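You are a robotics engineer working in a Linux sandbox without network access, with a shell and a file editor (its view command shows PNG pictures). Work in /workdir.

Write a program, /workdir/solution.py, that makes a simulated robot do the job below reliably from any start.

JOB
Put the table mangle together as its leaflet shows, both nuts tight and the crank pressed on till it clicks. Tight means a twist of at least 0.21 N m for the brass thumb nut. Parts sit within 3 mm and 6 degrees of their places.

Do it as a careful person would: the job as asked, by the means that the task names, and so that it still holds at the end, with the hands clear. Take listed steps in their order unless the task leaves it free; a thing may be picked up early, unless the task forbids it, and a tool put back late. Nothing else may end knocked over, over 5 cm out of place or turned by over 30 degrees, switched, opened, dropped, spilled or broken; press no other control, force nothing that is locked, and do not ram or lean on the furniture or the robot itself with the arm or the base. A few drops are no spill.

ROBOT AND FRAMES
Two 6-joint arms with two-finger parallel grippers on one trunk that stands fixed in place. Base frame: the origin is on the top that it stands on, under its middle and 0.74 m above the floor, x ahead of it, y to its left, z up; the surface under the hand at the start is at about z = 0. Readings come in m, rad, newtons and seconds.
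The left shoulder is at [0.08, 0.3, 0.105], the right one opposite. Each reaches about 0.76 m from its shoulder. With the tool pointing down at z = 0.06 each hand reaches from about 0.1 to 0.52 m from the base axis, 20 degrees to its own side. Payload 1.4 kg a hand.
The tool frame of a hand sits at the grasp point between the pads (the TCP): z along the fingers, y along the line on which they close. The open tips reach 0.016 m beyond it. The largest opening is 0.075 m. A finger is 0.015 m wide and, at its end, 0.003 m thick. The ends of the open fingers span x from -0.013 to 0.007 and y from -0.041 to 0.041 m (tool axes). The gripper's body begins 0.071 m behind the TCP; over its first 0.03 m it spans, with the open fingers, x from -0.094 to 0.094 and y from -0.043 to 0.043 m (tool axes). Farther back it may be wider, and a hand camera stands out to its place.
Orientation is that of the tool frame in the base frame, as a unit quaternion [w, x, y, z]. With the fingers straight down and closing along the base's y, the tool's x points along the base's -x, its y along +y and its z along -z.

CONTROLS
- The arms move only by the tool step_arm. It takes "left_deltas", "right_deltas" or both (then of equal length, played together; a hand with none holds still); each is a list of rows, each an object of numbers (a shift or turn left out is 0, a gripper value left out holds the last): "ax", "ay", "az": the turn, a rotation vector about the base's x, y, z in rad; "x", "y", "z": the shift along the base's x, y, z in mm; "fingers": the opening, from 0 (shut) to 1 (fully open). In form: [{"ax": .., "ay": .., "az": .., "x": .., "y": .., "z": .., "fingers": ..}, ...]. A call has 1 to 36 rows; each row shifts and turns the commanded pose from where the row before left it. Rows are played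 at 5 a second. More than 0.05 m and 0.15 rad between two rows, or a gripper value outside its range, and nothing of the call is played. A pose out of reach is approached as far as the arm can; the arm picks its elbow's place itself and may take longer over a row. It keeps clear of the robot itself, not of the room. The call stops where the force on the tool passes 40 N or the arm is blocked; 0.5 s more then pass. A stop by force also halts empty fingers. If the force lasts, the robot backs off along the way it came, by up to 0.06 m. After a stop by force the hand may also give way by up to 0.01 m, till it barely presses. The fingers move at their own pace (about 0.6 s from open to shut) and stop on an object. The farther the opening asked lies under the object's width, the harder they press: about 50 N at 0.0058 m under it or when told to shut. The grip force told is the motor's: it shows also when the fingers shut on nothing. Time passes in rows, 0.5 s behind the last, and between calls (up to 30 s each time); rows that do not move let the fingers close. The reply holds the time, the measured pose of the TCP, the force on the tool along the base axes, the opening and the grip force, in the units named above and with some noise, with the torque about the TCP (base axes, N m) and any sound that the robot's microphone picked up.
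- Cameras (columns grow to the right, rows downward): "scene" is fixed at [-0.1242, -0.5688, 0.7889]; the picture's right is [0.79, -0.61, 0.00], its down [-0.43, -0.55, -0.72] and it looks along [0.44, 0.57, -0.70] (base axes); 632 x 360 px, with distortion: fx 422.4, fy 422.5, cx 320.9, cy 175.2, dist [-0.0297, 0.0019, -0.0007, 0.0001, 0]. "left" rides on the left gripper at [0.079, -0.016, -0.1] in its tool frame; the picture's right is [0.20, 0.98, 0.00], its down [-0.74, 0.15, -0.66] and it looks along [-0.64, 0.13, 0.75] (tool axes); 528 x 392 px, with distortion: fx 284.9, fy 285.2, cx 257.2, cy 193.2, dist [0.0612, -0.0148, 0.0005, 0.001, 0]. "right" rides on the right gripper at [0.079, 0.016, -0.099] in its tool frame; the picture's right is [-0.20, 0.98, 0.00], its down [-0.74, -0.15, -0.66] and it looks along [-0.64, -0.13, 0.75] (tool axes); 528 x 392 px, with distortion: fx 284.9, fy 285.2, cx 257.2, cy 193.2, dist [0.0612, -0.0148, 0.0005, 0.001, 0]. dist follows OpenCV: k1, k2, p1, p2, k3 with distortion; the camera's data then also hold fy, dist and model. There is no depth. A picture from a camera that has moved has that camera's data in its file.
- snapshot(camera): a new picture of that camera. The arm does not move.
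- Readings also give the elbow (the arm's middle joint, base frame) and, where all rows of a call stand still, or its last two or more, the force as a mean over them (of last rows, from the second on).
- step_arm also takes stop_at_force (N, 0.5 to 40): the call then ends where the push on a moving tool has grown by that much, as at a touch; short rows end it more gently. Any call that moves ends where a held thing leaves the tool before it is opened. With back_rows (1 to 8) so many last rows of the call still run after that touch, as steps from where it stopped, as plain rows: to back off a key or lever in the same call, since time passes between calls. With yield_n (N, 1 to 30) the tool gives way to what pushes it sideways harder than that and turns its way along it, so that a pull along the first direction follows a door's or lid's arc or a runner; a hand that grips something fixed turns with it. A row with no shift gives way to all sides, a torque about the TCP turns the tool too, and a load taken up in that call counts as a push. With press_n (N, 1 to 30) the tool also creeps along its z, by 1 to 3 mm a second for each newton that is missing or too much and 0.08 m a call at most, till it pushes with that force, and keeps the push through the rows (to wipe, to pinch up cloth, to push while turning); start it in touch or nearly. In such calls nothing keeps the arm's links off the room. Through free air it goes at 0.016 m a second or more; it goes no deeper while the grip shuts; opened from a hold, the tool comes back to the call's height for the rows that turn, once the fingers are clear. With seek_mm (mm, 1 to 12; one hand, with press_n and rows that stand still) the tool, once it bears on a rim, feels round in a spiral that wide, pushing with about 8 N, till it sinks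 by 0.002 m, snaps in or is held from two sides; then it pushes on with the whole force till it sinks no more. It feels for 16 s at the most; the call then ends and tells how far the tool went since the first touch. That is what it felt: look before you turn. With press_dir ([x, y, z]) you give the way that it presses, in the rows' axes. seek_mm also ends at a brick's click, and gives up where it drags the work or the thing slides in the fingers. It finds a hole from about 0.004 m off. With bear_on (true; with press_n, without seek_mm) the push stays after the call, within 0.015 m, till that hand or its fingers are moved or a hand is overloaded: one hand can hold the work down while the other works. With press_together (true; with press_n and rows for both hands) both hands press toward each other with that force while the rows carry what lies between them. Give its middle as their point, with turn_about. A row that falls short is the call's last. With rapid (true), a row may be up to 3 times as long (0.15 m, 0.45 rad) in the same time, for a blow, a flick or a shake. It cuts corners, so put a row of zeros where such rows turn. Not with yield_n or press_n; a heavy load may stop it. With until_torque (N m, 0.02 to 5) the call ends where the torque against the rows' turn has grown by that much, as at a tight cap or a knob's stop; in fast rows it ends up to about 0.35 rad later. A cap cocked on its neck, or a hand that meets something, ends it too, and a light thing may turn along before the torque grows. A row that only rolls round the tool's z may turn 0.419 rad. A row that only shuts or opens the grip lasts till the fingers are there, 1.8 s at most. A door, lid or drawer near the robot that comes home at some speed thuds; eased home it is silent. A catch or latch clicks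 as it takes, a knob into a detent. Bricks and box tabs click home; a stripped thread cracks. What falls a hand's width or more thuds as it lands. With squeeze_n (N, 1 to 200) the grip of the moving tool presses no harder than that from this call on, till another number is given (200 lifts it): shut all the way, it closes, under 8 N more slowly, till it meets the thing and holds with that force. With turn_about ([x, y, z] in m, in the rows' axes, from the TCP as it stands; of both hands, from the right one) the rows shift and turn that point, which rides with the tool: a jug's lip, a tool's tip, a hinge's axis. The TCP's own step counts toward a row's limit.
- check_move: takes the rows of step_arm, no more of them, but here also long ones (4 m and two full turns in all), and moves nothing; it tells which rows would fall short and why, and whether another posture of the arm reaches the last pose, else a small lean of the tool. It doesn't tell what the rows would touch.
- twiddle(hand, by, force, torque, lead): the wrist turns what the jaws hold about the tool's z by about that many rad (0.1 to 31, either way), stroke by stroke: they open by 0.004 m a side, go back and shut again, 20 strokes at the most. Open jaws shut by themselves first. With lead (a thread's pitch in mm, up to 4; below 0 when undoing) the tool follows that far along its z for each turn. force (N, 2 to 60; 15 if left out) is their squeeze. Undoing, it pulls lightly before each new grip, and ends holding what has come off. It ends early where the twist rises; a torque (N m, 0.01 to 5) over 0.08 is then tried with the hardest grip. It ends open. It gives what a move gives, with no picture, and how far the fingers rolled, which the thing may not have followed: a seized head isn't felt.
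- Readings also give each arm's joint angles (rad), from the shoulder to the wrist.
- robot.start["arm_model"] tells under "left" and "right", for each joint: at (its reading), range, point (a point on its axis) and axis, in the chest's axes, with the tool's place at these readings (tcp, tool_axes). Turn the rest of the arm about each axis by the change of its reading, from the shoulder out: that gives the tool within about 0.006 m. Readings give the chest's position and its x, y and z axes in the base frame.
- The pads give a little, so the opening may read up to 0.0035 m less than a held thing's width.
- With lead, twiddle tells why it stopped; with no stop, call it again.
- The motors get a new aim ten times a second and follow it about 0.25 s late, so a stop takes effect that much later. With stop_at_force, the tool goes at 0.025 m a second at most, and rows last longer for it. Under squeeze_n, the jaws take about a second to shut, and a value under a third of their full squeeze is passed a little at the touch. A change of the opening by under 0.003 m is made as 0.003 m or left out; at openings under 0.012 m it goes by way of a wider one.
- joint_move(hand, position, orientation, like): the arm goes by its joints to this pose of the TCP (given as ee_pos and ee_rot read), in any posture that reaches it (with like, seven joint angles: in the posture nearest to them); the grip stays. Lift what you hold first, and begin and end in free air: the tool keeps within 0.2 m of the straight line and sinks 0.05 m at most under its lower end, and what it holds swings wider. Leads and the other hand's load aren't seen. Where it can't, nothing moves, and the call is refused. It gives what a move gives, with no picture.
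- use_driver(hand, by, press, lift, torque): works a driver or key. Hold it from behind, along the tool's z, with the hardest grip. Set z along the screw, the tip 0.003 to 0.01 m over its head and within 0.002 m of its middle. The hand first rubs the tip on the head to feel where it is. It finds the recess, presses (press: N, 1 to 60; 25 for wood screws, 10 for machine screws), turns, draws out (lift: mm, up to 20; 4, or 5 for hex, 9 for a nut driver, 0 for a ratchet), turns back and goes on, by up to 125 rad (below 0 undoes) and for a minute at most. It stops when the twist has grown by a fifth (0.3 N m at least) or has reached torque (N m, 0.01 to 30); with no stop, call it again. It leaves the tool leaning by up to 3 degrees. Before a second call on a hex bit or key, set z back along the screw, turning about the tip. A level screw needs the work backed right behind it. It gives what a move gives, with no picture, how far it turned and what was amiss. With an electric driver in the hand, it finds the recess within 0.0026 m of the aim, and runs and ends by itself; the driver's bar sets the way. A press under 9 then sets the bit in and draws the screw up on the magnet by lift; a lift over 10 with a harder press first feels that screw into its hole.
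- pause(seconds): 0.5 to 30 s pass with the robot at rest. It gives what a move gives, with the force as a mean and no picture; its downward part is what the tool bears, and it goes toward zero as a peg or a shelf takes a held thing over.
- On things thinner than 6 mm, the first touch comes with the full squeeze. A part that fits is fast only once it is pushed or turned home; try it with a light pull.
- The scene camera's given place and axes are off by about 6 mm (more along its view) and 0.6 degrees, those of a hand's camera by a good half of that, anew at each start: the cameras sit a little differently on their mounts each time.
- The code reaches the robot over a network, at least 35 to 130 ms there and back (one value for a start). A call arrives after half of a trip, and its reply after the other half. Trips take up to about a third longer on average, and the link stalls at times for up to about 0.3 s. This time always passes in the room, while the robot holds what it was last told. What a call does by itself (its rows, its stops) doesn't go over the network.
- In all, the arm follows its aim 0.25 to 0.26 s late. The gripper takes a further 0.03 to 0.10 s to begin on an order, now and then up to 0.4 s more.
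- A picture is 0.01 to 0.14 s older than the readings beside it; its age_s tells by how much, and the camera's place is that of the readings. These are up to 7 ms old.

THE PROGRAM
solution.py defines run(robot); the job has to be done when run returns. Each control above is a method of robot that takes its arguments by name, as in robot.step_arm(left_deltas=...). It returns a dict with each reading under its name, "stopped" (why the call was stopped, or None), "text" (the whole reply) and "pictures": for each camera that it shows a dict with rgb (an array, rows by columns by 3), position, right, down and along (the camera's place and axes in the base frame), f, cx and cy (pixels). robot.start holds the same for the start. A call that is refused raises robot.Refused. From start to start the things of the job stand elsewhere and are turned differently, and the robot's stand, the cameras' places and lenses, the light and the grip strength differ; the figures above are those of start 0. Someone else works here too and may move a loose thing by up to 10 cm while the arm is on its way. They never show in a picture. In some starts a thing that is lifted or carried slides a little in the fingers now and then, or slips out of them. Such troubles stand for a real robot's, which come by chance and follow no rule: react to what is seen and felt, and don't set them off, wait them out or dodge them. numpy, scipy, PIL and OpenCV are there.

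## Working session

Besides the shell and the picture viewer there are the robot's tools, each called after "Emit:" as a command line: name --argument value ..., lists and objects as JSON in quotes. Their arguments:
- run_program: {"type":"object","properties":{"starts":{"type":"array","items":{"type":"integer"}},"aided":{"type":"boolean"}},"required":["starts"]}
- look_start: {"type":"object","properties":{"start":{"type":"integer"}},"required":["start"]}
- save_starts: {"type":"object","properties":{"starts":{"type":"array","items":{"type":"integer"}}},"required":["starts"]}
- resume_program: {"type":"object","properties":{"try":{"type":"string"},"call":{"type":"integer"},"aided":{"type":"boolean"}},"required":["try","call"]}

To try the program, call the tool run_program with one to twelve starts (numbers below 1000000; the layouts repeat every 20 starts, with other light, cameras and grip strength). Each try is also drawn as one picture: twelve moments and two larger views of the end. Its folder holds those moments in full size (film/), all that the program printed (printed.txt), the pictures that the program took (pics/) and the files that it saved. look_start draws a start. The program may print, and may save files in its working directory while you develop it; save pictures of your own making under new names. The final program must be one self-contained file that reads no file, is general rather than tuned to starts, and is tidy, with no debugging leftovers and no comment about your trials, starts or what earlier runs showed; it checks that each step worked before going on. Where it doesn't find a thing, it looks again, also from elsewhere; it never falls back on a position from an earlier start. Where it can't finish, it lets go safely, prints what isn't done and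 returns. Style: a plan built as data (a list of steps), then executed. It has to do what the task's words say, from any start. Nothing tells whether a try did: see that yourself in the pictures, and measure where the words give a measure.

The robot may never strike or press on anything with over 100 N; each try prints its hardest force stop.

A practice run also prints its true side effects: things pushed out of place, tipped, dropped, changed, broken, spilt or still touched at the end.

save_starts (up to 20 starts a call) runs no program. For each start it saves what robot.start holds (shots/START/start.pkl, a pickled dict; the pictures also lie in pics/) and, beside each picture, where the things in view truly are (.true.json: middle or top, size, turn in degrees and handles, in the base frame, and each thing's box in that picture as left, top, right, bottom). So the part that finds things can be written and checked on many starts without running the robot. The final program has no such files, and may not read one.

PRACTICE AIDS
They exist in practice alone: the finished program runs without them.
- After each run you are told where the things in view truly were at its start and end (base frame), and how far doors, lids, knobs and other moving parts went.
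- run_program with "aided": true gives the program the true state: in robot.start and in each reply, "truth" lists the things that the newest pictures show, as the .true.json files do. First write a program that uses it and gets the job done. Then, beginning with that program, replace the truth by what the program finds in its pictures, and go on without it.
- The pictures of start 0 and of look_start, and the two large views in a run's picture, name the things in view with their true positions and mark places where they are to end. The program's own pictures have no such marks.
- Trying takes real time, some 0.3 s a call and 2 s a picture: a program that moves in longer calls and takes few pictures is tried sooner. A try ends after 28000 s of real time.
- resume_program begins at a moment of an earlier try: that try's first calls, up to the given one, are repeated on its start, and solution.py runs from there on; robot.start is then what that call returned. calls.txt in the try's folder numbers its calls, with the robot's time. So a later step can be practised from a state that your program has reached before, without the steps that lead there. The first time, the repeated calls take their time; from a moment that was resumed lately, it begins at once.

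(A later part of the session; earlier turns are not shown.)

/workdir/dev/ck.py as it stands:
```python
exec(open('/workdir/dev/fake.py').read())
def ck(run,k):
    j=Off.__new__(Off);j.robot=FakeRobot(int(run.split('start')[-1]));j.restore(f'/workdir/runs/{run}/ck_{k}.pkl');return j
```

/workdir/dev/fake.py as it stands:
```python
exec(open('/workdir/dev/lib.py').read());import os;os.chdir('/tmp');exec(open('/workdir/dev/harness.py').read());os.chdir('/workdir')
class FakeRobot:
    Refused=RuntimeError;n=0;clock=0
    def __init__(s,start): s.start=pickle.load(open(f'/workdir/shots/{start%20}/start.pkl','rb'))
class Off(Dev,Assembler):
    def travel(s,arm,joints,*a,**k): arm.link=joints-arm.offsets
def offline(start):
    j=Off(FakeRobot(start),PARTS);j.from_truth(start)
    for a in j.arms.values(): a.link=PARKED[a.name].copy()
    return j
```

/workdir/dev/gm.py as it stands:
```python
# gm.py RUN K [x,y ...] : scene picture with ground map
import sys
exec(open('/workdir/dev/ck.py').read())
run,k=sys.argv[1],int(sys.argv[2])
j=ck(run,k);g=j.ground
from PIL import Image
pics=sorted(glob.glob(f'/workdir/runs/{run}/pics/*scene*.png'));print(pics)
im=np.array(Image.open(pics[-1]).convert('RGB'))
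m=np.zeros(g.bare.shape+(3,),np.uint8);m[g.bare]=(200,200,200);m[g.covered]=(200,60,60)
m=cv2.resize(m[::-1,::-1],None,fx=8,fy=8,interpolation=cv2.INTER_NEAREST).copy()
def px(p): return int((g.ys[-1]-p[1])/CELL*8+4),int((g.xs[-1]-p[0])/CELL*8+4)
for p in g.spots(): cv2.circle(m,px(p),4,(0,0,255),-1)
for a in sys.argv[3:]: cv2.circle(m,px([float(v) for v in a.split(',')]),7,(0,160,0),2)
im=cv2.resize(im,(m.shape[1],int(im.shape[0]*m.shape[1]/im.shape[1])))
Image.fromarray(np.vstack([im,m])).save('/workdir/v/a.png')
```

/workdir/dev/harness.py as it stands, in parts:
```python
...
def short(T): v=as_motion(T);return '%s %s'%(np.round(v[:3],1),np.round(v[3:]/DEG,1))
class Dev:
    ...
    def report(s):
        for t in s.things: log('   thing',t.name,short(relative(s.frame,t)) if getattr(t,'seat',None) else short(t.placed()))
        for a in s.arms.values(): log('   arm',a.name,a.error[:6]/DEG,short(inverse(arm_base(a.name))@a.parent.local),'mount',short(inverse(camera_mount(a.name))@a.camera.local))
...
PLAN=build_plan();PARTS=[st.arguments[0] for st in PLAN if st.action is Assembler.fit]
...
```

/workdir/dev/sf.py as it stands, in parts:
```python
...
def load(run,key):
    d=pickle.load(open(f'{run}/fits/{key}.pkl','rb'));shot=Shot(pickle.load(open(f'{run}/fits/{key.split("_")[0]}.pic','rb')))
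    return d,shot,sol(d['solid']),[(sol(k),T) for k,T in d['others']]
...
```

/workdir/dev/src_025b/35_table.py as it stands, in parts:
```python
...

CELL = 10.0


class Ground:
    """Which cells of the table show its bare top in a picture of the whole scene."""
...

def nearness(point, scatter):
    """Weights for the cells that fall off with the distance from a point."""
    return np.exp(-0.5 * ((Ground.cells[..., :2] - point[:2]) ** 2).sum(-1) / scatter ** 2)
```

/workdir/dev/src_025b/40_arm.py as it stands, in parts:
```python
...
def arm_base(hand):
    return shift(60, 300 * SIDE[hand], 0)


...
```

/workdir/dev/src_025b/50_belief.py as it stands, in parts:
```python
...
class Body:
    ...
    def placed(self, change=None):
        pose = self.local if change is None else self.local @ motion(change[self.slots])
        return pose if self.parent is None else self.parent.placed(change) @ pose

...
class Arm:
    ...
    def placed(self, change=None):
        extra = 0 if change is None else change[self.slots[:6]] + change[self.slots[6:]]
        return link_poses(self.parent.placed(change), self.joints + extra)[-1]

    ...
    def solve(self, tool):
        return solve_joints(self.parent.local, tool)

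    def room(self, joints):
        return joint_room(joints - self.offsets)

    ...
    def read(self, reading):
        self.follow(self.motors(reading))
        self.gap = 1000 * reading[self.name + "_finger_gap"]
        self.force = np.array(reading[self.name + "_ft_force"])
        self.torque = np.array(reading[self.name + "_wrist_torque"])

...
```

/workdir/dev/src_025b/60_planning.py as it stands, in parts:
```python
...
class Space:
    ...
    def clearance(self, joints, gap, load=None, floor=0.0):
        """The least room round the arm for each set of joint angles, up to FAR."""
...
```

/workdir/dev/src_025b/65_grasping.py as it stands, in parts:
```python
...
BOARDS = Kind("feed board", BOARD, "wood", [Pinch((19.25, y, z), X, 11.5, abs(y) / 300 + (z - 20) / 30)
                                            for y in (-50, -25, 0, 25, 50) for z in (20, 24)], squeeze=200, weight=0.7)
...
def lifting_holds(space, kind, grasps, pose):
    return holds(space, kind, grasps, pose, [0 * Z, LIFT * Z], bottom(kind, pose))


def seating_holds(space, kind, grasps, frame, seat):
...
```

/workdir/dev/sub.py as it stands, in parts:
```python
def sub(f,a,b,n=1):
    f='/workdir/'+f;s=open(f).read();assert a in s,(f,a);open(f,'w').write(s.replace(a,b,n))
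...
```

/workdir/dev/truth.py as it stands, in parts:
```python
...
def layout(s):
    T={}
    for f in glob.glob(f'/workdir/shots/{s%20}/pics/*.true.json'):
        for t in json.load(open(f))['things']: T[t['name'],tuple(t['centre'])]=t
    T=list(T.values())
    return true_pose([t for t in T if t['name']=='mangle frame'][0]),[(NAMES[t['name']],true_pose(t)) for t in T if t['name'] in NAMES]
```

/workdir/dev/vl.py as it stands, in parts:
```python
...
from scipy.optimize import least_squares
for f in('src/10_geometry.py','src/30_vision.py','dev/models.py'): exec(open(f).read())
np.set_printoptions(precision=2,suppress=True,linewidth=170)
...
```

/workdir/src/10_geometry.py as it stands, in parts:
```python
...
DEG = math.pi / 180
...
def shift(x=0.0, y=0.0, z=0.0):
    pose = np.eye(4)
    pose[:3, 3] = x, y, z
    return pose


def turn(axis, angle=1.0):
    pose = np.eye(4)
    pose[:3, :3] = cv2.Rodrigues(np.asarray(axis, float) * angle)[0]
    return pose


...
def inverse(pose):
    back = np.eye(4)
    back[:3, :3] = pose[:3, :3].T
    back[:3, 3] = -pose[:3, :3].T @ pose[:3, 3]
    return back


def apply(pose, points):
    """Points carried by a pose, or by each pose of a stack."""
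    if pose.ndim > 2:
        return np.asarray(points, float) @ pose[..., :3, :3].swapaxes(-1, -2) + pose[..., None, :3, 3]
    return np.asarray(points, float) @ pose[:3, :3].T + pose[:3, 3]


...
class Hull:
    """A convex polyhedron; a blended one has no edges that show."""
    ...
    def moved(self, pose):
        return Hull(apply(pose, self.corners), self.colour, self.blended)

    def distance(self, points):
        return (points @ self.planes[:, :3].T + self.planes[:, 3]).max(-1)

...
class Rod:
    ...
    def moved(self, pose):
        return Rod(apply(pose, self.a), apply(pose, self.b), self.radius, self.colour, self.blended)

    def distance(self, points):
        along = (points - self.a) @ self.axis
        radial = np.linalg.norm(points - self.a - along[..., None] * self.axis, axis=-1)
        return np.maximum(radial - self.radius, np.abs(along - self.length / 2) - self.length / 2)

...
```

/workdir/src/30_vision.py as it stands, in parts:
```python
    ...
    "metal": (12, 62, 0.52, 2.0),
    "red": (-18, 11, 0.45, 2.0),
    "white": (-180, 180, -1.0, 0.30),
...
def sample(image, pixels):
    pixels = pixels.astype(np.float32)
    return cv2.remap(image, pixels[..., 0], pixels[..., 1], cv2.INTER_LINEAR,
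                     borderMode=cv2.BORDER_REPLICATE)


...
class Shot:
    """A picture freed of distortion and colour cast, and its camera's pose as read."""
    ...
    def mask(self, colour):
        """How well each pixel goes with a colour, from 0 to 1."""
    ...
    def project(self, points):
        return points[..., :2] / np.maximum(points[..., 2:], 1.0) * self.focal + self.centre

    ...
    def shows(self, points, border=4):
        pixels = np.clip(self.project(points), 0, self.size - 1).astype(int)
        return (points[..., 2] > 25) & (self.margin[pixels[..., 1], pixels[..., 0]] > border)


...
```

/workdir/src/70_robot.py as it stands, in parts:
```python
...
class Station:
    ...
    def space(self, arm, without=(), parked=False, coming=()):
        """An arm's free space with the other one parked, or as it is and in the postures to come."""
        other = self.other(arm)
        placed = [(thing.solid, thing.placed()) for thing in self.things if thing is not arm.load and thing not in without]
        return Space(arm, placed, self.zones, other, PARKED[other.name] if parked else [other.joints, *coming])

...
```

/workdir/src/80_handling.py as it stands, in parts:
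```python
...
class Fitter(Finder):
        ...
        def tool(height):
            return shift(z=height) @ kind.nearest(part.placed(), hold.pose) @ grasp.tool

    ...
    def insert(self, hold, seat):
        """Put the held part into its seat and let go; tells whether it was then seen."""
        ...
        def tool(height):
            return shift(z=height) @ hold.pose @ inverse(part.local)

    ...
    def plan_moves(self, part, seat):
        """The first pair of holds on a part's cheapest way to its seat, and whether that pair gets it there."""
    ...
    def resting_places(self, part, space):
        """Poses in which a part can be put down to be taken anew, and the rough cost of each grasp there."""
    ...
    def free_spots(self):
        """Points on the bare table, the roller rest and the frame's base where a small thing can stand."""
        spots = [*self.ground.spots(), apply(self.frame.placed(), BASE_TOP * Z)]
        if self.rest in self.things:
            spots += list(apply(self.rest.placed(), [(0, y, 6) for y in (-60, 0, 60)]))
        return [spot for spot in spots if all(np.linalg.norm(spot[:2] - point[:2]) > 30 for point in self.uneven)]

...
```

View /workdir/v/a.png

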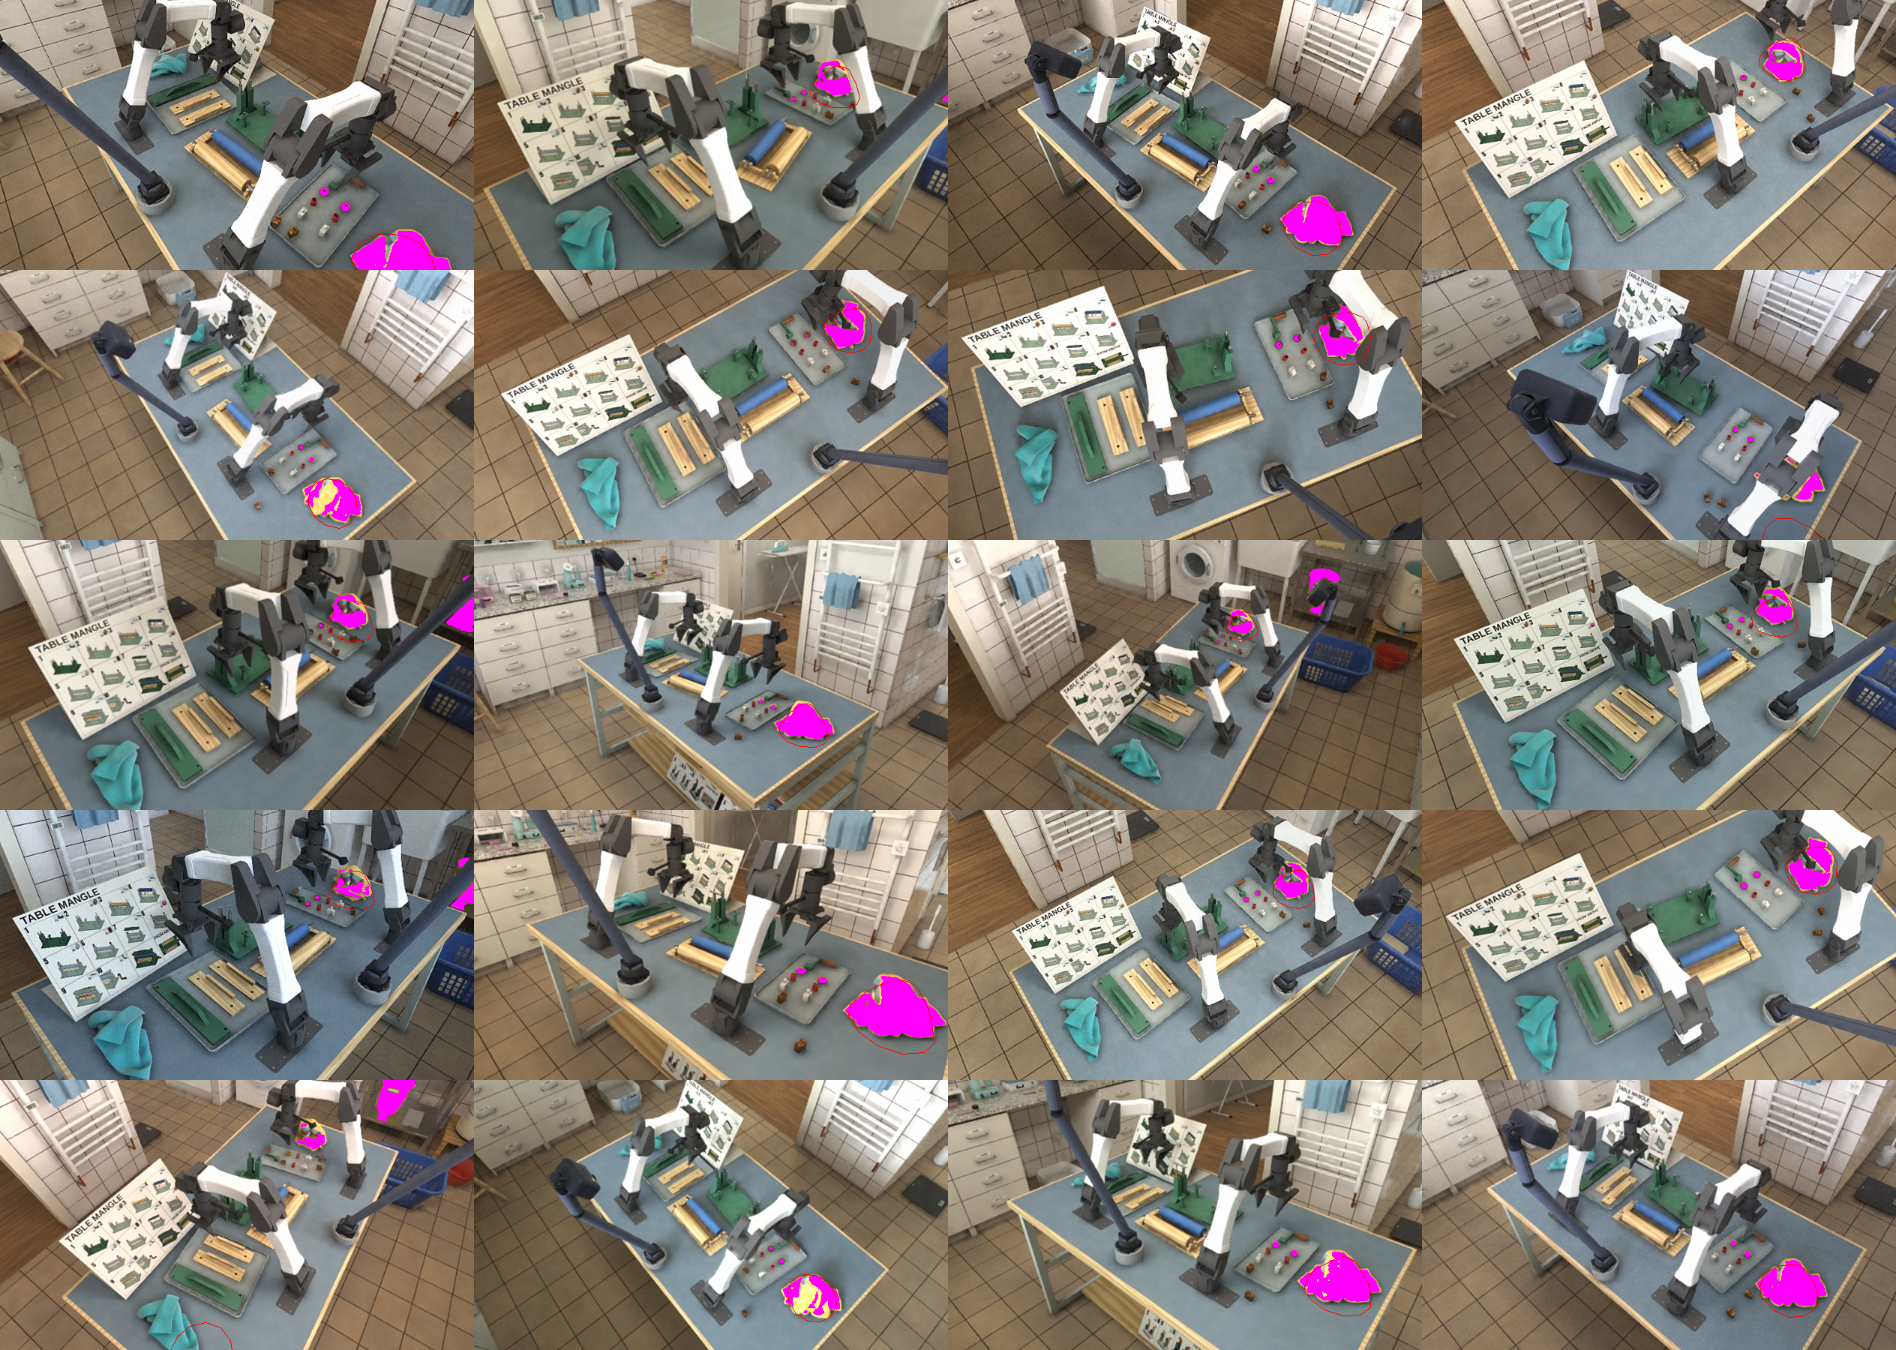

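```bash
cd /workdir; cp -r src dev/src_026; cat dev/sub.py; cat > /tmp/e.py <<'E'
import sys;sys.path.insert(0,'/workdir/dev')
exec(open('/workdir/dev/sub.py').read())
sub('30_vision','''    "red": (-18''','''    "yellow": (36, 62, 0.50, 2.0),
    "red": (-18''')
sub('35_table','''CELL = 10.0
''','''CELL = 10.0
HEAP = Hull([turn(Z, angle)[:3, :3] @ (radius, 0, z) for radius, z in ((90, 0), (70, 55), (35, 115))
             for angle in np.arange(0, 360, 30) * DEG], "")
''')
sub('35_table','''def nearness(''','''def laundry_zone(shots):
    """The space that the heap of yellow laundry takes up, from pictures of the whole scene."""
    cells, core = Ground.cells.reshape(-1, 3), np.random.default_rng(0).uniform((-60, -60, 10), (60, 60, 90), (150, 3))
    scores = np.zeros(len(cells))
    for shot in shots:
        seen = apply(inverse(shot.read), cells[:, None] + core[HEAP.distance(core) < -10])
        scores += np.where(shot.shows(seen, 1), sample(shot.mask("yellow"), shot.project(seen)), 0.1).mean(1)
    near = np.linalg.norm(cells - cells[scores.argmax()], axis=1) < 80
    return HEAP.moved(shift(*cells[near & (scores > 0.9 * scores.max())].mean(0)))


def nearness(''')
E
python3 /tmp/e.py; python3 - <<'E'
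exec(open('/workdir/dev/fake.py').read())
for s in range(20):
    st=pickle.load(open(f'shots/{s}/start.pkl','rb'));shot=Shot(st['pictures']['scene'],1.0)
    t=time.time();c=laundry_zone([shot]).corners[:12].mean(0);F,parts=layout(s)
    small=np.array([T[:3,3] for k,T in parts if k.size<100])
    print(s,c.astype(int),'rel',(c-F[:3,3]).astype(int)[:2],'nearest part',int(np.linalg.norm(small[:,:2]-c[:2],axis=1).min()),'%.1f'%(time.time()-t))
E
```

```text
def sub(f,a,b,n=1):
    f='/workdir/'+f;s=open(f).read();assert a in s,(f,a);open(f,'w').write(s.replace(a,b,n))
def between(f,a,b,new):
    f='/workdir/'+f;s=open(f).read();i=s.index(a);j=s.index(b,i+1) if b else len(s);open(f,'w').write(s[:i]+new+s[j:])Traceback (most recent call last):
  File "/tmp/e.py", line 3, in <module>
    sub('30_vision','''    "red": (-18''','''    "yellow": (36, 62, 0.50, 2.0),
    ~~~^^^^^^^^^^^^^^^^^^^^^^^^^^^^^^^^^^^^^^^^^^^^^^^^^^^^^^^^^^^^^^^^^^^^^^^^
        "red": (-18''')
        ^^^^^^^^^^^^^^^
  File "<string>", line 2, in sub
FileNotFoundError: [Errno 2] No such file or directory: '/workdir/30_vision'
Traceback (most recent call last):
  File "<stdin>", line 4, in <module>
NameError: name 'laundry_zone' is not defined
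```

```bash
cd /workdir; cat dev/feas.py; awk '/STEP 17/{f=1} f' runs/026_start112/log.txt | grep "PLAN\|STEP\|TROUBLE\|REL\|thing" | cut -c1-160 | head -40
```

```text
exec(open('/workdir/dev/fake.py').read())
STEPS=[('bR',BEARINGS,bearing_seat(-1)),('bL',BEARINGS,bearing_seat(1)),('wood',WOOD_ROLLERS,roller_seat(WOOD_Z)),('rub',RUBBER_ROLLERS,roller_seat(RUBBER_Z)),('pR',BLOCKS,block_seat(-1)),('pL',BLOCKS,block_seat(1)),
 ('sR',SPRINGS,spring_seat(-1)),('sL',SPRINGS,spring_seat(1)),('beam',BEAMS,beam_seat()),('nR',NUTS,nut_seat(-1)),('nL',NUTS,nut_seat(1)),('fF',BOARDS,board_seat(-1)),('fB',BOARDS,board_seat(1)),('crank',CRANKS,crank_seat())]
only=sys.argv[2].split(',') if len(sys.argv)>2 else None
for s in eval(sys.argv[1]):
    j=offline(s)
    if s>=20:
        for a in j.arms.values(): a.error[:6]=np.random.default_rng(s+len(a.name)*1000).normal(size=6)*OFFSET_SIGMA
    for name,kind,seat in STEPS:
        parts=[t for t in j.things if getattr(t,'kind',None) is kind and t.seat is None]
        if not parts: continue
        part=parts[0];t=time.time()
        if not only or name in only:
          try:
            j.plan_moves(part,seat);rel=as_motion(inverse(j.frame.placed()@seat.pose)@kind.nearest(j.last_place.pose,j.frame.placed()@seat.pose))[4]/DEG
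            rel=rel if kind is not CRANKS else j.last_place.attitude
            print('%2d %-5s %.1fs'%(s,name,time.time()-t),j.last_plan,'att %.0f'%rel,flush=True)
          except Trouble as e: print('%2d %-5s NO'%(s,name),flush=True)
        part.local=j.frame.placed()@seat.pose;part.seat=seat
STEP 17 fit the front feed board #1011 t1666
  PLAN 0.8 L [] w12 pick 15/0.64 seat 15/0.24
  PLAN 0.4 L [] w12 pick held seat 15/0.24
  REL in feed board [-51.8  -0.1  73.2] [   0.1   -0.1 -179.9]
  REL seat True feed board [-51.9  -0.3  66.5] [  0.6   0.3 179.9]
STEP 18 fit the rear feed board #1051 t1718
TROUBLE #1057 fit the rear feed board: no way to bring the feed board to its place 
TROUBLE #1059 fit the rear feed board: no way to bring the feed board to its place 
TROUBLE #1061 fit the rear feed board: no way to bring the feed board to its place 
TROUBLE #1063 fit the rear feed board: no way to bring the feed board to its place 
TROUBLE #1066 fit the rear feed board: no way to bring the feed board to its place 
TROUBLE #1068 fit the rear feed board: no way to bring the feed board to its place 
TROUBLE #1071 fit the rear feed board: no way to bring the feed board to its place 
TROUBLE #1073 fit the rear feed board: no way to bring the feed board to its place 
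TROUBLE #1075 fit the rear feed board: no way to bring the feed board to its place 
TROUBLE #1077 fit the rear feed board: no way to bring the feed board to its place 
   thing frame [450.1  28.3  -0. ] [ 0.  -0.  -0.5]
   thing roller rest [262.4   7.2   0. ] [0.  0.  3.3]
   thing crank [ 463.5 -276.8   12.4] [-0.1 -0.1  1.3]
   thing bearing [  -0. -124.   34.] [ -0.   0. 180.]
   thing bearing [  0. 124.  34.] [ -0.   0. 180.]
   thing wooden roller [-0.  0. 58.] [ -0.  150.3   0. ]
   thing rubber roller [  0.   0. 102.] [ -0.  149.8   0. ]
   thing pressure block [  -0. -124.  102.] [ -0.   0. 180.]
   thing pressure block [  0. 124. 102.] [ -0.   0. 180.]
   thing spring [  -0.  -124.   128.5] [-0.  0. -0.]
   thing spring [  0.  124.  128.5] [   0.     0.  -179.9]
   thing top beam [  0.   0. 155.] [ -0.   0. 180.]
   thing nut [  22.6 -124.2  165.2] [  -0.4   -1.2 -149.9]
   thing nut [-22.7 123.8 164.4] [  3.    3.1 165. ]
   thing feed board [-52.    0.   66.6] [ -0.   0. 180.]
   thing feed board [317.  323.1   4.5] [  0.    0.2 -92.4]
```

```bash
cd /workdir; export OMP_NUM_THREADS=1; sed -i "s/sub('30_vision'/sub('src\/30_vision.py'/; s/sub('35_table'/sub('src\/35_table.py'/" /tmp/e.py; python3 /tmp/e.py; python3 - <<'E'
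exec(open('/workdir/dev/fake.py').read())
for s in range(20):
    st=pickle.load(open(f'shots/{s}/start.pkl','rb'));shot=Shot(st['pictures']['scene'],1.0)
    t=time.time();c=laundry_zone([shot]).corners[:12].mean(0);F,parts=layout(s)
    small=np.array([T[:3,3] for k,T in parts if k.size<100])
    print(s,c.astype(int),'rel',(c-F[:3,3]).astype(int)[:2],'nearest part',int(np.linalg.norm(small[:,:2]-c[:2],axis=1).min()),'%.1f'%(time.time()-t),'frame',short(F))
E
cat > /tmp/t.py <<'E'
exec(open('/workdir/dev/ck.py').read())
j=ck('026_start112',18);j.report()
seat=PLAN[18].arguments[1];kind=BOARDS
part=[p for p in j.parts if p.kind is kind and p.seat is None][0]
for a in j.arms.values(): print(a.name,a.offsets/DEG,short(inverse(arm_base(a.name))@a.parent.local))
for arm in j.arms.values():
    sp=j.space(arm,(part,),parked=True)
    H=seating_holds(sp,kind,dict(enumerate(kind.grasps)),j.frame.placed(),seat)
    print(arm.name,'seat holds',len(H),[(i,round(h.cost,2),h.attitude) for i,h in H.items()])
    H=lifting_holds(sp,kind,dict(enumerate(kind.grasps)),part.placed());print(' picks',len(H))
    # near misses
    rows=[]
    F=j.frame.placed()
    for lean in (0,2,4,6,8,10,12,14,16):
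        pose=F@seat.pose@turn(Y,lean*DEG)
        for gi,g in enumerate(kind.grasps):
            q=np.array([arm.solve(shift(z=d)@pose@g.tool) for d in (seat.release,seat.entry,seat.hover)])
            r=arm.room(q).min()
            if r>-0.02:
                c=sp.clearance(q,g.width+6).min()
                if c>-4: rows.append((lean,gi,round(float(r),3),round(float(c),1),np.round(g.tool[:3,3],0),int(np.degrees(np.arccos(-(pose@g.tool)[2,2])))))
    for r in rows[:50]: print('   ',r)
E
python3 /tmp/t.py
```

```text
0 [ 396 -540    0] rel [ -44 -552] nearest part 183 0.1 frame [441.  12.   0.] [0. 0. 3.]
1 [ 316 -537    0] rel [-136 -516] nearest part 105 0.1 frame [453. -21.   0.] [0. 0. 0.]
2 [ 363 -562    0] rel [ -70 -569] nearest part 173 0.1 frame [434.   7.   0.] [ 0.  0. -1.]
3 [ 275 -240    0] rel [-126 -491] nearest part 97 0.1 frame [402. 251.   0.] [ 0.  0. -5.]
4 [ 357 -635    0] rel [ -33 -602] nearest part 208 0.1 frame [390. -33.   0.] [ 0.  0. -3.]
5 [ 360 -439    0] rel [ -85 -545] nearest part 159 0.1 frame [446. 106.   0.] [0. 0. 1.]
6 [ 358 -426    0] rel [ -95 -542] nearest part 150 0.1 frame [454. 116.   0.] [ 0.  0. -6.]
7 [ 401 -419    0] rel [ -43 -623] nearest part 253 0.1 frame [444. 204.   0.] [0. 0. 5.]
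8 [ 268 -385    0] rel [-122 -508] nearest part 112 0.1 frame [391. 123.   0.] [0. 0. 3.]
9 [ 371 -580    0] rel [ -80 -604] nearest part 201 0.1 frame [452.  24.   0.] [0. 0. 3.]
10 [ 313 -468    0] rel [-131 -494] nearest part 93 0.1 frame [445.  26.   0.] [0. 0. 2.]
11 [ 330 -396    0] rel [-114 -506] nearest part 134 0.1 frame [445. 110.   0.] [0. 0. 3.]
12 [ 349 -510    0] rel [-100 -540] nearest part 157 0.1 frame [450.  30.   0.] [ 0.  0. -1.]
13 [ 342 -618    0] rel [-107 -570] nearest part 210 0.1 frame [450. -48.   0.] [ 0.  0. -7.]
14 [ 322 -398    0] rel [-110 -519] nearest part 139 0.1 frame [433. 121.   0.] [0. 0. 1.]
15 [ 363 -464    0] rel [ -86 -584] nearest part 186 0.1 frame [450. 120.   0.] [ 0.  0. -7.]
16 [ 335 -435    0] rel [-117 -489] nearest part 112 0.1 frame [453.  54.   0.] [0. 0. 8.]
17 [ 401 -590    0] rel [ -51 -567] nearest part 221 0.1 frame [453. -23.   0.] [ 0.  0. -5.]
18 [ 318 -617    0] rel [ -73 -602] nearest part 183 0.1 frame [392. -15.   0.] [0. 0. 3.]
19 [ 368 -567    0] rel [ -83 -591] nearest part 156 0.1 frame [452.  24.   0.] [ 0.  0. -6.]
left [-0.38  0.84 -0.63 -1.93 -1.67  1.99] [-8.9 -3.2 -1.3] [ 0.  -0.8 -0.2]
right [-0.57  0.95  0.74 -2.92 -1.76 -4.57] [-8.5 -0.3  4.6] [-0.3 -1.1 -0.2]
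left seat holds 9 [(208, np.float64(0.86), 3), (209, np.float64(0.96), 2), (259, np.float64(1.02), 2), (260, np.float64(1.0), 3), (261, np.float64(1.16), 2), (302, np.float64(0.96), 2), (303, np.float64(1.04), 2), (347, np.float64(1.12), 2), (348, np.float64(1.23), 2)]
 picks 126
    (0, 25, -0.012, -2.7, array([ 19., -45.,  27.]), 34)
    (0, 116, 0.076, -2.7, array([ 19., -20.,  27.]), 34)
    (0, 159, 0.052, -2.7, array([ 19., -20.,  31.]), 34)
    (0, 202, 0.006, -2.9, array([19.,  4., 27.]), 29)
    (0, 203, 0.132, -3.2, array([19.,  5., 27.]), 34)
    (0, 207, 0.217, -2.7, array([19.,  8., 23.]), 69)
    (0, 208, 0.299, -2.7, array([19.,  7., 23.]), 64)
    (0, 209, 0.282, -2.7, array([19.,  7., 24.]), 59)
    (0, 210, 0.175, -2.7, array([19.,  7., 25.]), 54)
    (0, 211, 0.04, -2.7, array([19.,  6., 25.]), 49)
    (0, 254, 0.111, -3.1, array([19.,  5., 31.]), 34)
    (0, 259, 0.217, -2.7, array([19.,  8., 27.]), 69)
    (0, 260, 0.299, -2.7, array([19.,  7., 27.]), 64)
    (0, 261, 0.267, -2.7, array([19.,  7., 28.]), 59)
    (0, 262, 0.155, -2.7, array([19.,  7., 29.]), 54)
    (0, 263, 0.011, -2.7, array([19.,  6., 29.]), 49)
    (0, 296, 0.068, -2.7, array([19., 29., 27.]), 29)
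    (0, 297, 0.168, -2.7, array([19., 30., 27.]), 34)
    (0, 302, 0.277, -2.7, array([19., 32., 23.]), 64)
    (0, 303, 0.287, -2.7, array([19., 32., 24.]), 59)
    (0, 304, 0.195, -2.7, array([19., 32., 25.]), 54)
    (0, 305, 0.084, -2.7, array([19., 31., 25.]), 49)
    (0, 339, 0.043, -2.7, array([19., 29., 31.]), 29)
    (0, 340, 0.149, -2.7, array([19., 30., 31.]), 34)
    (0, 341, 0.201, -3.7, array([19., 30., 30.]), 39)
    (0, 347, 0.277, -2.7, array([19., 32., 27.]), 64)
    (0, 348, 0.272, -2.7, array([19., 32., 28.]), 59)
    (0, 349, 0.176, -2.7, array([19., 32., 29.]), 54)
    (0, 350, 0.059, -2.7, array([19., 31., 29.]), 49)
    (0, 382, -0.007, -2.7, array([19., 53., 27.]), 24)
    (0, 394, 0.199, -2.7, array([19., 57., 25.]), 54)
    (0, 395, 0.107, -2.7, array([19., 56., 25.]), 49)
    (0, 396, -0.014, -2.7, array([19., 56., 26.]), 44)
    (0, 441, 0.18, -2.7, array([19., 57., 29.]), 54)
    (0, 442, 0.083, -2.7, array([19., 56., 29.]), 49)
    (2, 203, 0.044, -1.7, array([19.,  5., 27.]), 35)
    (2, 207, 0.209, -0.3, array([19.,  8., 23.]), 70)
    (2, 208, 0.29, -0.1, array([19.,  7., 23.]), 65)
    (2, 209, 0.221, -0.5, array([19.,  7., 24.]), 60)
    (2, 210, 0.093, -0.2, array([19.,  7., 25.]), 55)
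    (2, 254, 0.016, -1.5, array([19.,  5., 31.]), 35)
    (2, 259, 0.209, -0.1, array([19.,  8., 27.]), 70)
    (2, 260, 0.29, -0.6, array([19.,  7., 27.]), 65)
    (2, 261, 0.203, -0.3, array([19.,  7., 28.]), 60)
    (2, 262, 0.067, -0.1, array([19.,  7., 29.]), 55)
    (2, 297, 0.088, -0.4, array([19., 30., 27.]), 35)
    (2, 302, 0.27, -0.1, array([19., 32., 23.]), 65)
    (2, 303, 0.224, -0.5, array([19., 32., 24.]), 60)
    (2, 304, 0.115, -0.2, array([19., 32., 25.]), 55)
    (2, 340, 0.063, -0.5, array([19., 30., 31.]), 35)
right seat holds 24 [(95, np.float64(0.99), 3), (96, np.float64(0.94), 3), (97, np.float64(0.98), 2), (137, np.float64(1.23), 3), (138, np.float64(1.1), 3), (139, np.float64(1.07), 3), (140, np.float64(1.13), 2), (183, np.float64(0.85), 3), (184, np.float64(1.06), 2), (233, np.float64(1.0), 2), (234, np.float64(0.98), 3), (235, np.float64(1.28), 2), (4, np.float64(1.2), 4), (6, np.float64(1.41), 3), (52, np.float64(1.59), 3), (94, np.float64(1.11), 4), (136, np.float64(1.5), 3), (2, np.float64(1.53), 4), (3, np.float64(1.27), 4), (5, np.float64(1.24), 4), (48, np.float64(1.61), 4), (49, np.float64(1.37), 4), (50, np.float64(1.42), 4), (51, np.float64(1.34), 4)]
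 picks 0
    (0, 93, 0.195, -3.2, array([ 19., -33.,  21.]), 80)
    (0, 94, 0.254, -2.9, array([ 19., -33.,  22.]), 75)
    (0, 95, 0.323, -2.7, array([ 19., -33.,  23.]), 70)
    (0, 96, 0.397, -2.7, array([ 19., -32.,  23.]), 65)
    (0, 97, 0.291, -2.7, array([ 19., -32.,  24.]), 60)
    (0, 98, 0.17, -2.7, array([ 19., -32.,  25.]), 55)
    (0, 99, 0.012, -2.7, array([ 19., -31.,  25.]), 50)
    (0, 133, -0.011, -2.7, array([ 19., -30.,  27.]), 35)
    (0, 136, 0.195, -3.2, array([ 19., -33.,  25.]), 80)
    (0, 137, 0.254, -2.9, array([ 19., -33.,  26.]), 75)
    (0, 138, 0.323, -2.7, array([ 19., -33.,  27.]), 70)
    (0, 139, 0.386, -2.7, array([ 19., -32.,  27.]), 65)
    (0, 140, 0.277, -2.7, array([ 19., -32.,  28.]), 60)
    (0, 141, 0.151, -2.7, array([ 19., -32.,  29.]), 55)
    (0, 142, -0.017, -2.7, array([ 19., -31.,  29.]), 50)
    (0, 177, -0.011, -2.7, array([ 19., -30.,  31.]), 35)
    (0, 178, -0.015, -3.2, array([ 19., -30.,  30.]), 40)
    (0, 182, 0.355, -2.7, array([19., -8., 23.]), 70)
    (0, 183, 0.367, -2.7, array([19., -7., 23.]), 65)
    (0, 184, 0.248, -2.7, array([19., -7., 24.]), 60)
    (0, 185, 0.104, -2.7, array([19., -7., 25.]), 55)
    (0, 233, 0.355, -2.7, array([19., -8., 27.]), 70)
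    (0, 234, 0.355, -2.7, array([19., -7., 27.]), 65)
    (0, 235, 0.233, -2.7, array([19., -7., 28.]), 60)
    (0, 236, 0.083, -2.7, array([19., -7., 29.]), 55)
    (2, 7, 0.143, -3.4, array([ 19., -57.,  25.]), 55)
    (2, 44, 0.04, -3.5, array([ 19., -56.,  26.]), 45)
    (2, 91, 0.04, -3.4, array([ 19., -56.,  30.]), 45)
    (2, 93, 0.188, -2.4, array([ 19., -33.,  21.]), 80)
    (2, 94, 0.245, -1.4, array([ 19., -33.,  22.]), 75)
    (2, 95, 0.313, -0.4, array([ 19., -33.,  23.]), 70)
    (2, 96, 0.354, -0.1, array([ 19., -32.,  23.]), 65)
    (2, 97, 0.236, -0.5, array([ 19., -32.,  24.]), 60)
    (2, 98, 0.094, -0.2, array([ 19., -32.,  25.]), 55)
    (2, 133, -0.01, -0.4, array([ 19., -30.,  27.]), 35)
    (2, 136, 0.188, -1.8, array([ 19., -33.,  25.]), 80)
    (2, 137, 0.245, -1.3, array([ 19., -33.,  26.]), 75)
    (2, 138, 0.313, -0.1, array([ 19., -33.,  27.]), 70)
    (2, 139, 0.341, -0.6, array([ 19., -32.,  27.]), 65)
    (2, 140, 0.219, -0.3, array([ 19., -32.,  28.]), 60)
    (2, 141, 0.071, -0.1, array([ 19., -32.,  29.]), 55)
    (2, 177, -0.011, -0.6, array([ 19., -30.,  31.]), 35)
    (2, 178, -0.014, -1.4, array([ 19., -30.,  30.]), 40)
    (2, 182, 0.344, -0.3, array([19., -8., 23.]), 70)
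    (2, 183, 0.324, -0.1, array([19., -7., 23.]), 65)
    (2, 184, 0.19, -0.5, array([19., -7., 24.]), 60)
    (2, 185, 0.017, -0.2, array([19., -7., 25.]), 55)
    (2, 233, 0.344, -0.1, array([19., -8., 27.]), 70)
    (2, 234, 0.31, -0.6, array([19., -7., 27.]), 65)
    (2, 235, 0.173, -0.3, array([19., -7., 28.]), 60)
```

```bash
cd /workdir; export OMP_NUM_THREADS=1; cat > /tmp/t.py <<'E'
exec(open('/workdir/dev/ck.py').read())
j=ck('026_start112',18)
seat=PLAN[18].arguments[1];kind=BOARDS
part=[p for p in j.parts if p.kind is kind and p.seat is None][0]
sp=j.space(j.arms['left'],(part,),parked=True)
poses,costs=j.resting_places(part,sp);print(len(poses),len(j.free_spots()),j.uneven)
n=len(kind.grasps)
for p,c in zip(poses,costs): print(short(p),(c[:n]<99).sum(),(c[n:]<99).sum())
E
python3 /tmp/t.py | head -60; python3 dev/gm.py 026_start112 18
```

```text
25 31 []
[123.6 -90.    0. ] [  0.   0. 180.] 115 161
[116.4 -30.    0. ] [0. 0. 0.] 130 144
[123.3 -31.4   0. ] [  0.    0.  157.5] 137 143
[123.6 -30.    0. ] [  0.   0. 180.] 131 144
[116.4  30.    0. ] [0. 0. 0.] 144 129
[116.7  28.6   0. ] [ 0.   0.  22.5] 144 135
[123.6  30.    0. ] [  0.   0. 180.] 144 130
[123.3  31.4   0. ] [  -0.    -0.  -157.5] 144 136
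[ 156.4 -190.     0. ] [0. 0. 0.] 75 241
[258.8   7.2   6. ] [0. 0. 0.] 125 121
[259.9   4.7   6. ] [ 0.  0. 45.] 122 306
[261.    3.9   6. ] [ 0.   0.  67.5] 127 297
[262.4   3.6   6. ] [ 0.  0. 90.] 189 214
[265.    4.7   6. ] [  0.   0. 135.] 326 117
[265.7   5.9   6. ] [  0.    0.  157.5] 205 119
[266.    7.2   6. ] [  0.   0. 180.] 129 125
[265.    9.8   6. ] [  -0.   -0. -135.] 121 311
[263.8  10.6   6. ] [  -0.    -0.  -112.5] 124 312
[262.4  10.9   6. ] [ -0.  -0. -90.] 198 207
[261.   10.6   6. ] [  0.    0.  -67.5] 302 124
[259.9   9.8   6. ] [  0.   0. -45.] 323 118
[259.1   8.6   6. ] [  0.    0.  -22.5] 211 117
[258.9  63.5   6. ] [ 0.  0. 90.] 181 208
[260.3  63.8   6. ] [  0.    0.  112.5] 293 105
[258.9  70.8   6. ] [ -0.  -0. -90.] 188 217
['/workdir/runs/026_start112/pics/000_scene.png']
```

View /workdir/v/a.png

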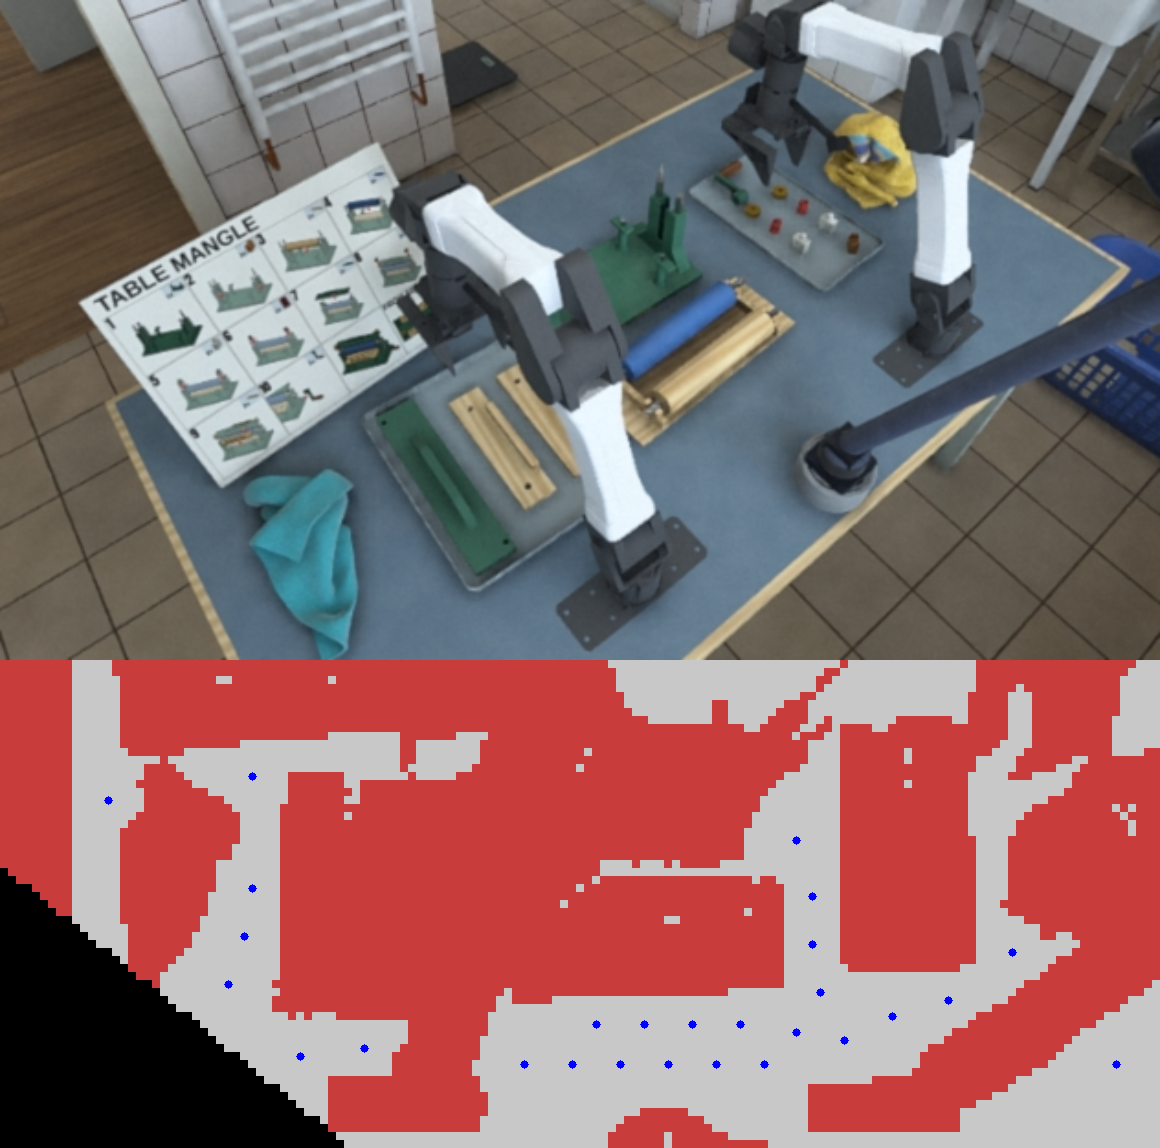

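```bash
cd /workdir; export OMP_NUM_THREADS=1; cat > /tmp/t.py <<'E'
exec(open('/workdir/dev/ck.py').read())
j=ck('026_start112',18)
seat=PLAN[18].arguments[1];kind=BOARDS
part=[p for p in j.parts if p.kind is kind and p.seat is None][0]
sps=[j.space(a,(part,),parked=True) for a in j.arms.values()]
poses,costs=j.resting_places(part,sps[0])
n=len(kind.grasps);G=dict(enumerate(kind.grasps))
S=[set(seating_holds(sp,kind,G,j.frame.placed(),seat)) for sp in sps]
P=[set(lifting_holds(sp,kind,G,part.placed())) for sp in sps]
print(part.setbacks.max())
for p,c in zip(poses,costs):
    H=[set(lifting_holds(sp,kind,G,p)) for sp in sps]
    R=[set(np.flatnonzero(c[h*n:(h+1)*n]<99)) for h in (0,1)]
    print(short(p),[len(h) for h in H],'put',len(H[0]&P[0]),'take',[len(H[h]&S[h]) for h in (0,1)],'rough take',[len(R[h]&S[h]) for h in (0,1)])
t=time.time()
try: j.plan_moves(part,seat);print(j.last_plan)
except Trouble as e: print(e)
print(time.time()-t)
E
python3 /tmp/t.py | head -60
```

```text
0.0
[123.6 -90.    0. ] [  0.   0. 180.] [0, 0] put 0 take [0, 0] rough take [0, 0]
[116.4 -30.    0. ] [0. 0. 0.] [122, 128] put 0 take [0, 0] rough take [0, 0]
[123.3 -31.4   0. ] [  0.    0.  157.5] [10, 6] put 2 take [0, 0] rough take [0, 0]
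[123.6 -30.    0. ] [  0.   0. 180.] [0, 0] put 0 take [0, 0] rough take [0, 0]
[116.4  30.    0. ] [0. 0. 0.] [128, 120] put 0 take [0, 0] rough take [0, 0]
[116.7  28.6   0. ] [ 0.   0.  22.5] [124, 93] put 0 take [0, 0] rough take [0, 0]
[123.6  30.    0. ] [  0.   0. 180.] [0, 0] put 0 take [0, 0] rough take [0, 0]
[123.3  31.4   0. ] [  -0.    -0.  -157.5] [6, 10] put 6 take [0, 0] rough take [0, 0]
[ 156.4 -190.     0. ] [0. 0. 0.] [75, 238] put 0 take [0, 0] rough take [0, 0]
[258.8   7.2   6. ] [0. 0. 0.] [122, 117] put 0 take [0, 0] rough take [0, 0]
[259.9   4.7   6. ] [ 0.  0. 45.] [117, 229] put 0 take [0, 0] rough take [0, 0]
[261.    3.9   6. ] [ 0.   0.  67.5] [110, 223] put 0 take [0, 0] rough take [0, 0]
[262.4   3.6   6. ] [ 0.  0. 90.] [138, 175] put 16 take [0, 0] rough take [0, 0]
[265.    4.7   6. ] [  0.   0. 135.] [271, 117] put 121 take [0, 0] rough take [0, 0]
[265.7   5.9   6. ] [  0.    0.  157.5] [185, 119] put 118 take [0, 0] rough take [0, 0]
[266.    7.2   6. ] [  0.   0. 180.] [123, 118] put 105 take [0, 0] rough take [0, 0]
[265.    9.8   6. ] [  -0.   -0. -135.] [121, 258] put 103 take [0, 0] rough take [0, 0]
[263.8  10.6   6. ] [  -0.    -0.  -112.5] [104, 245] put 97 take [0, 0] rough take [0, 0]
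[262.4  10.9   6. ] [ -0.  -0. -90.] [156, 155] put 101 take [0, 0] rough take [0, 0]
[261.   10.6   6. ] [  0.    0.  -67.5] [227, 109] put 97 take [0, 0] rough take [0, 0]
[259.9   9.8   6. ] [  0.   0. -45.] [236, 111] put 89 take [0, 0] rough take [0, 0]
[259.1   8.6   6. ] [  0.    0.  -22.5] [176, 110] put 33 take [0, 0] rough take [0, 0]
[258.9  63.5   6. ] [ 0.  0. 90.] [136, 175] put 6 take [0, 0] rough take [0, 0]
[260.3  63.8   6. ] [  0.    0.  112.5] [230, 90] put 81 take [0, 0] rough take [0, 0]
[258.9  70.8   6. ] [ -0.  -0. -90.] [139, 183] put 103 take [0, 0] rough take [0, 0]
no way to bring the feed board to its place
0.777583122253418
```

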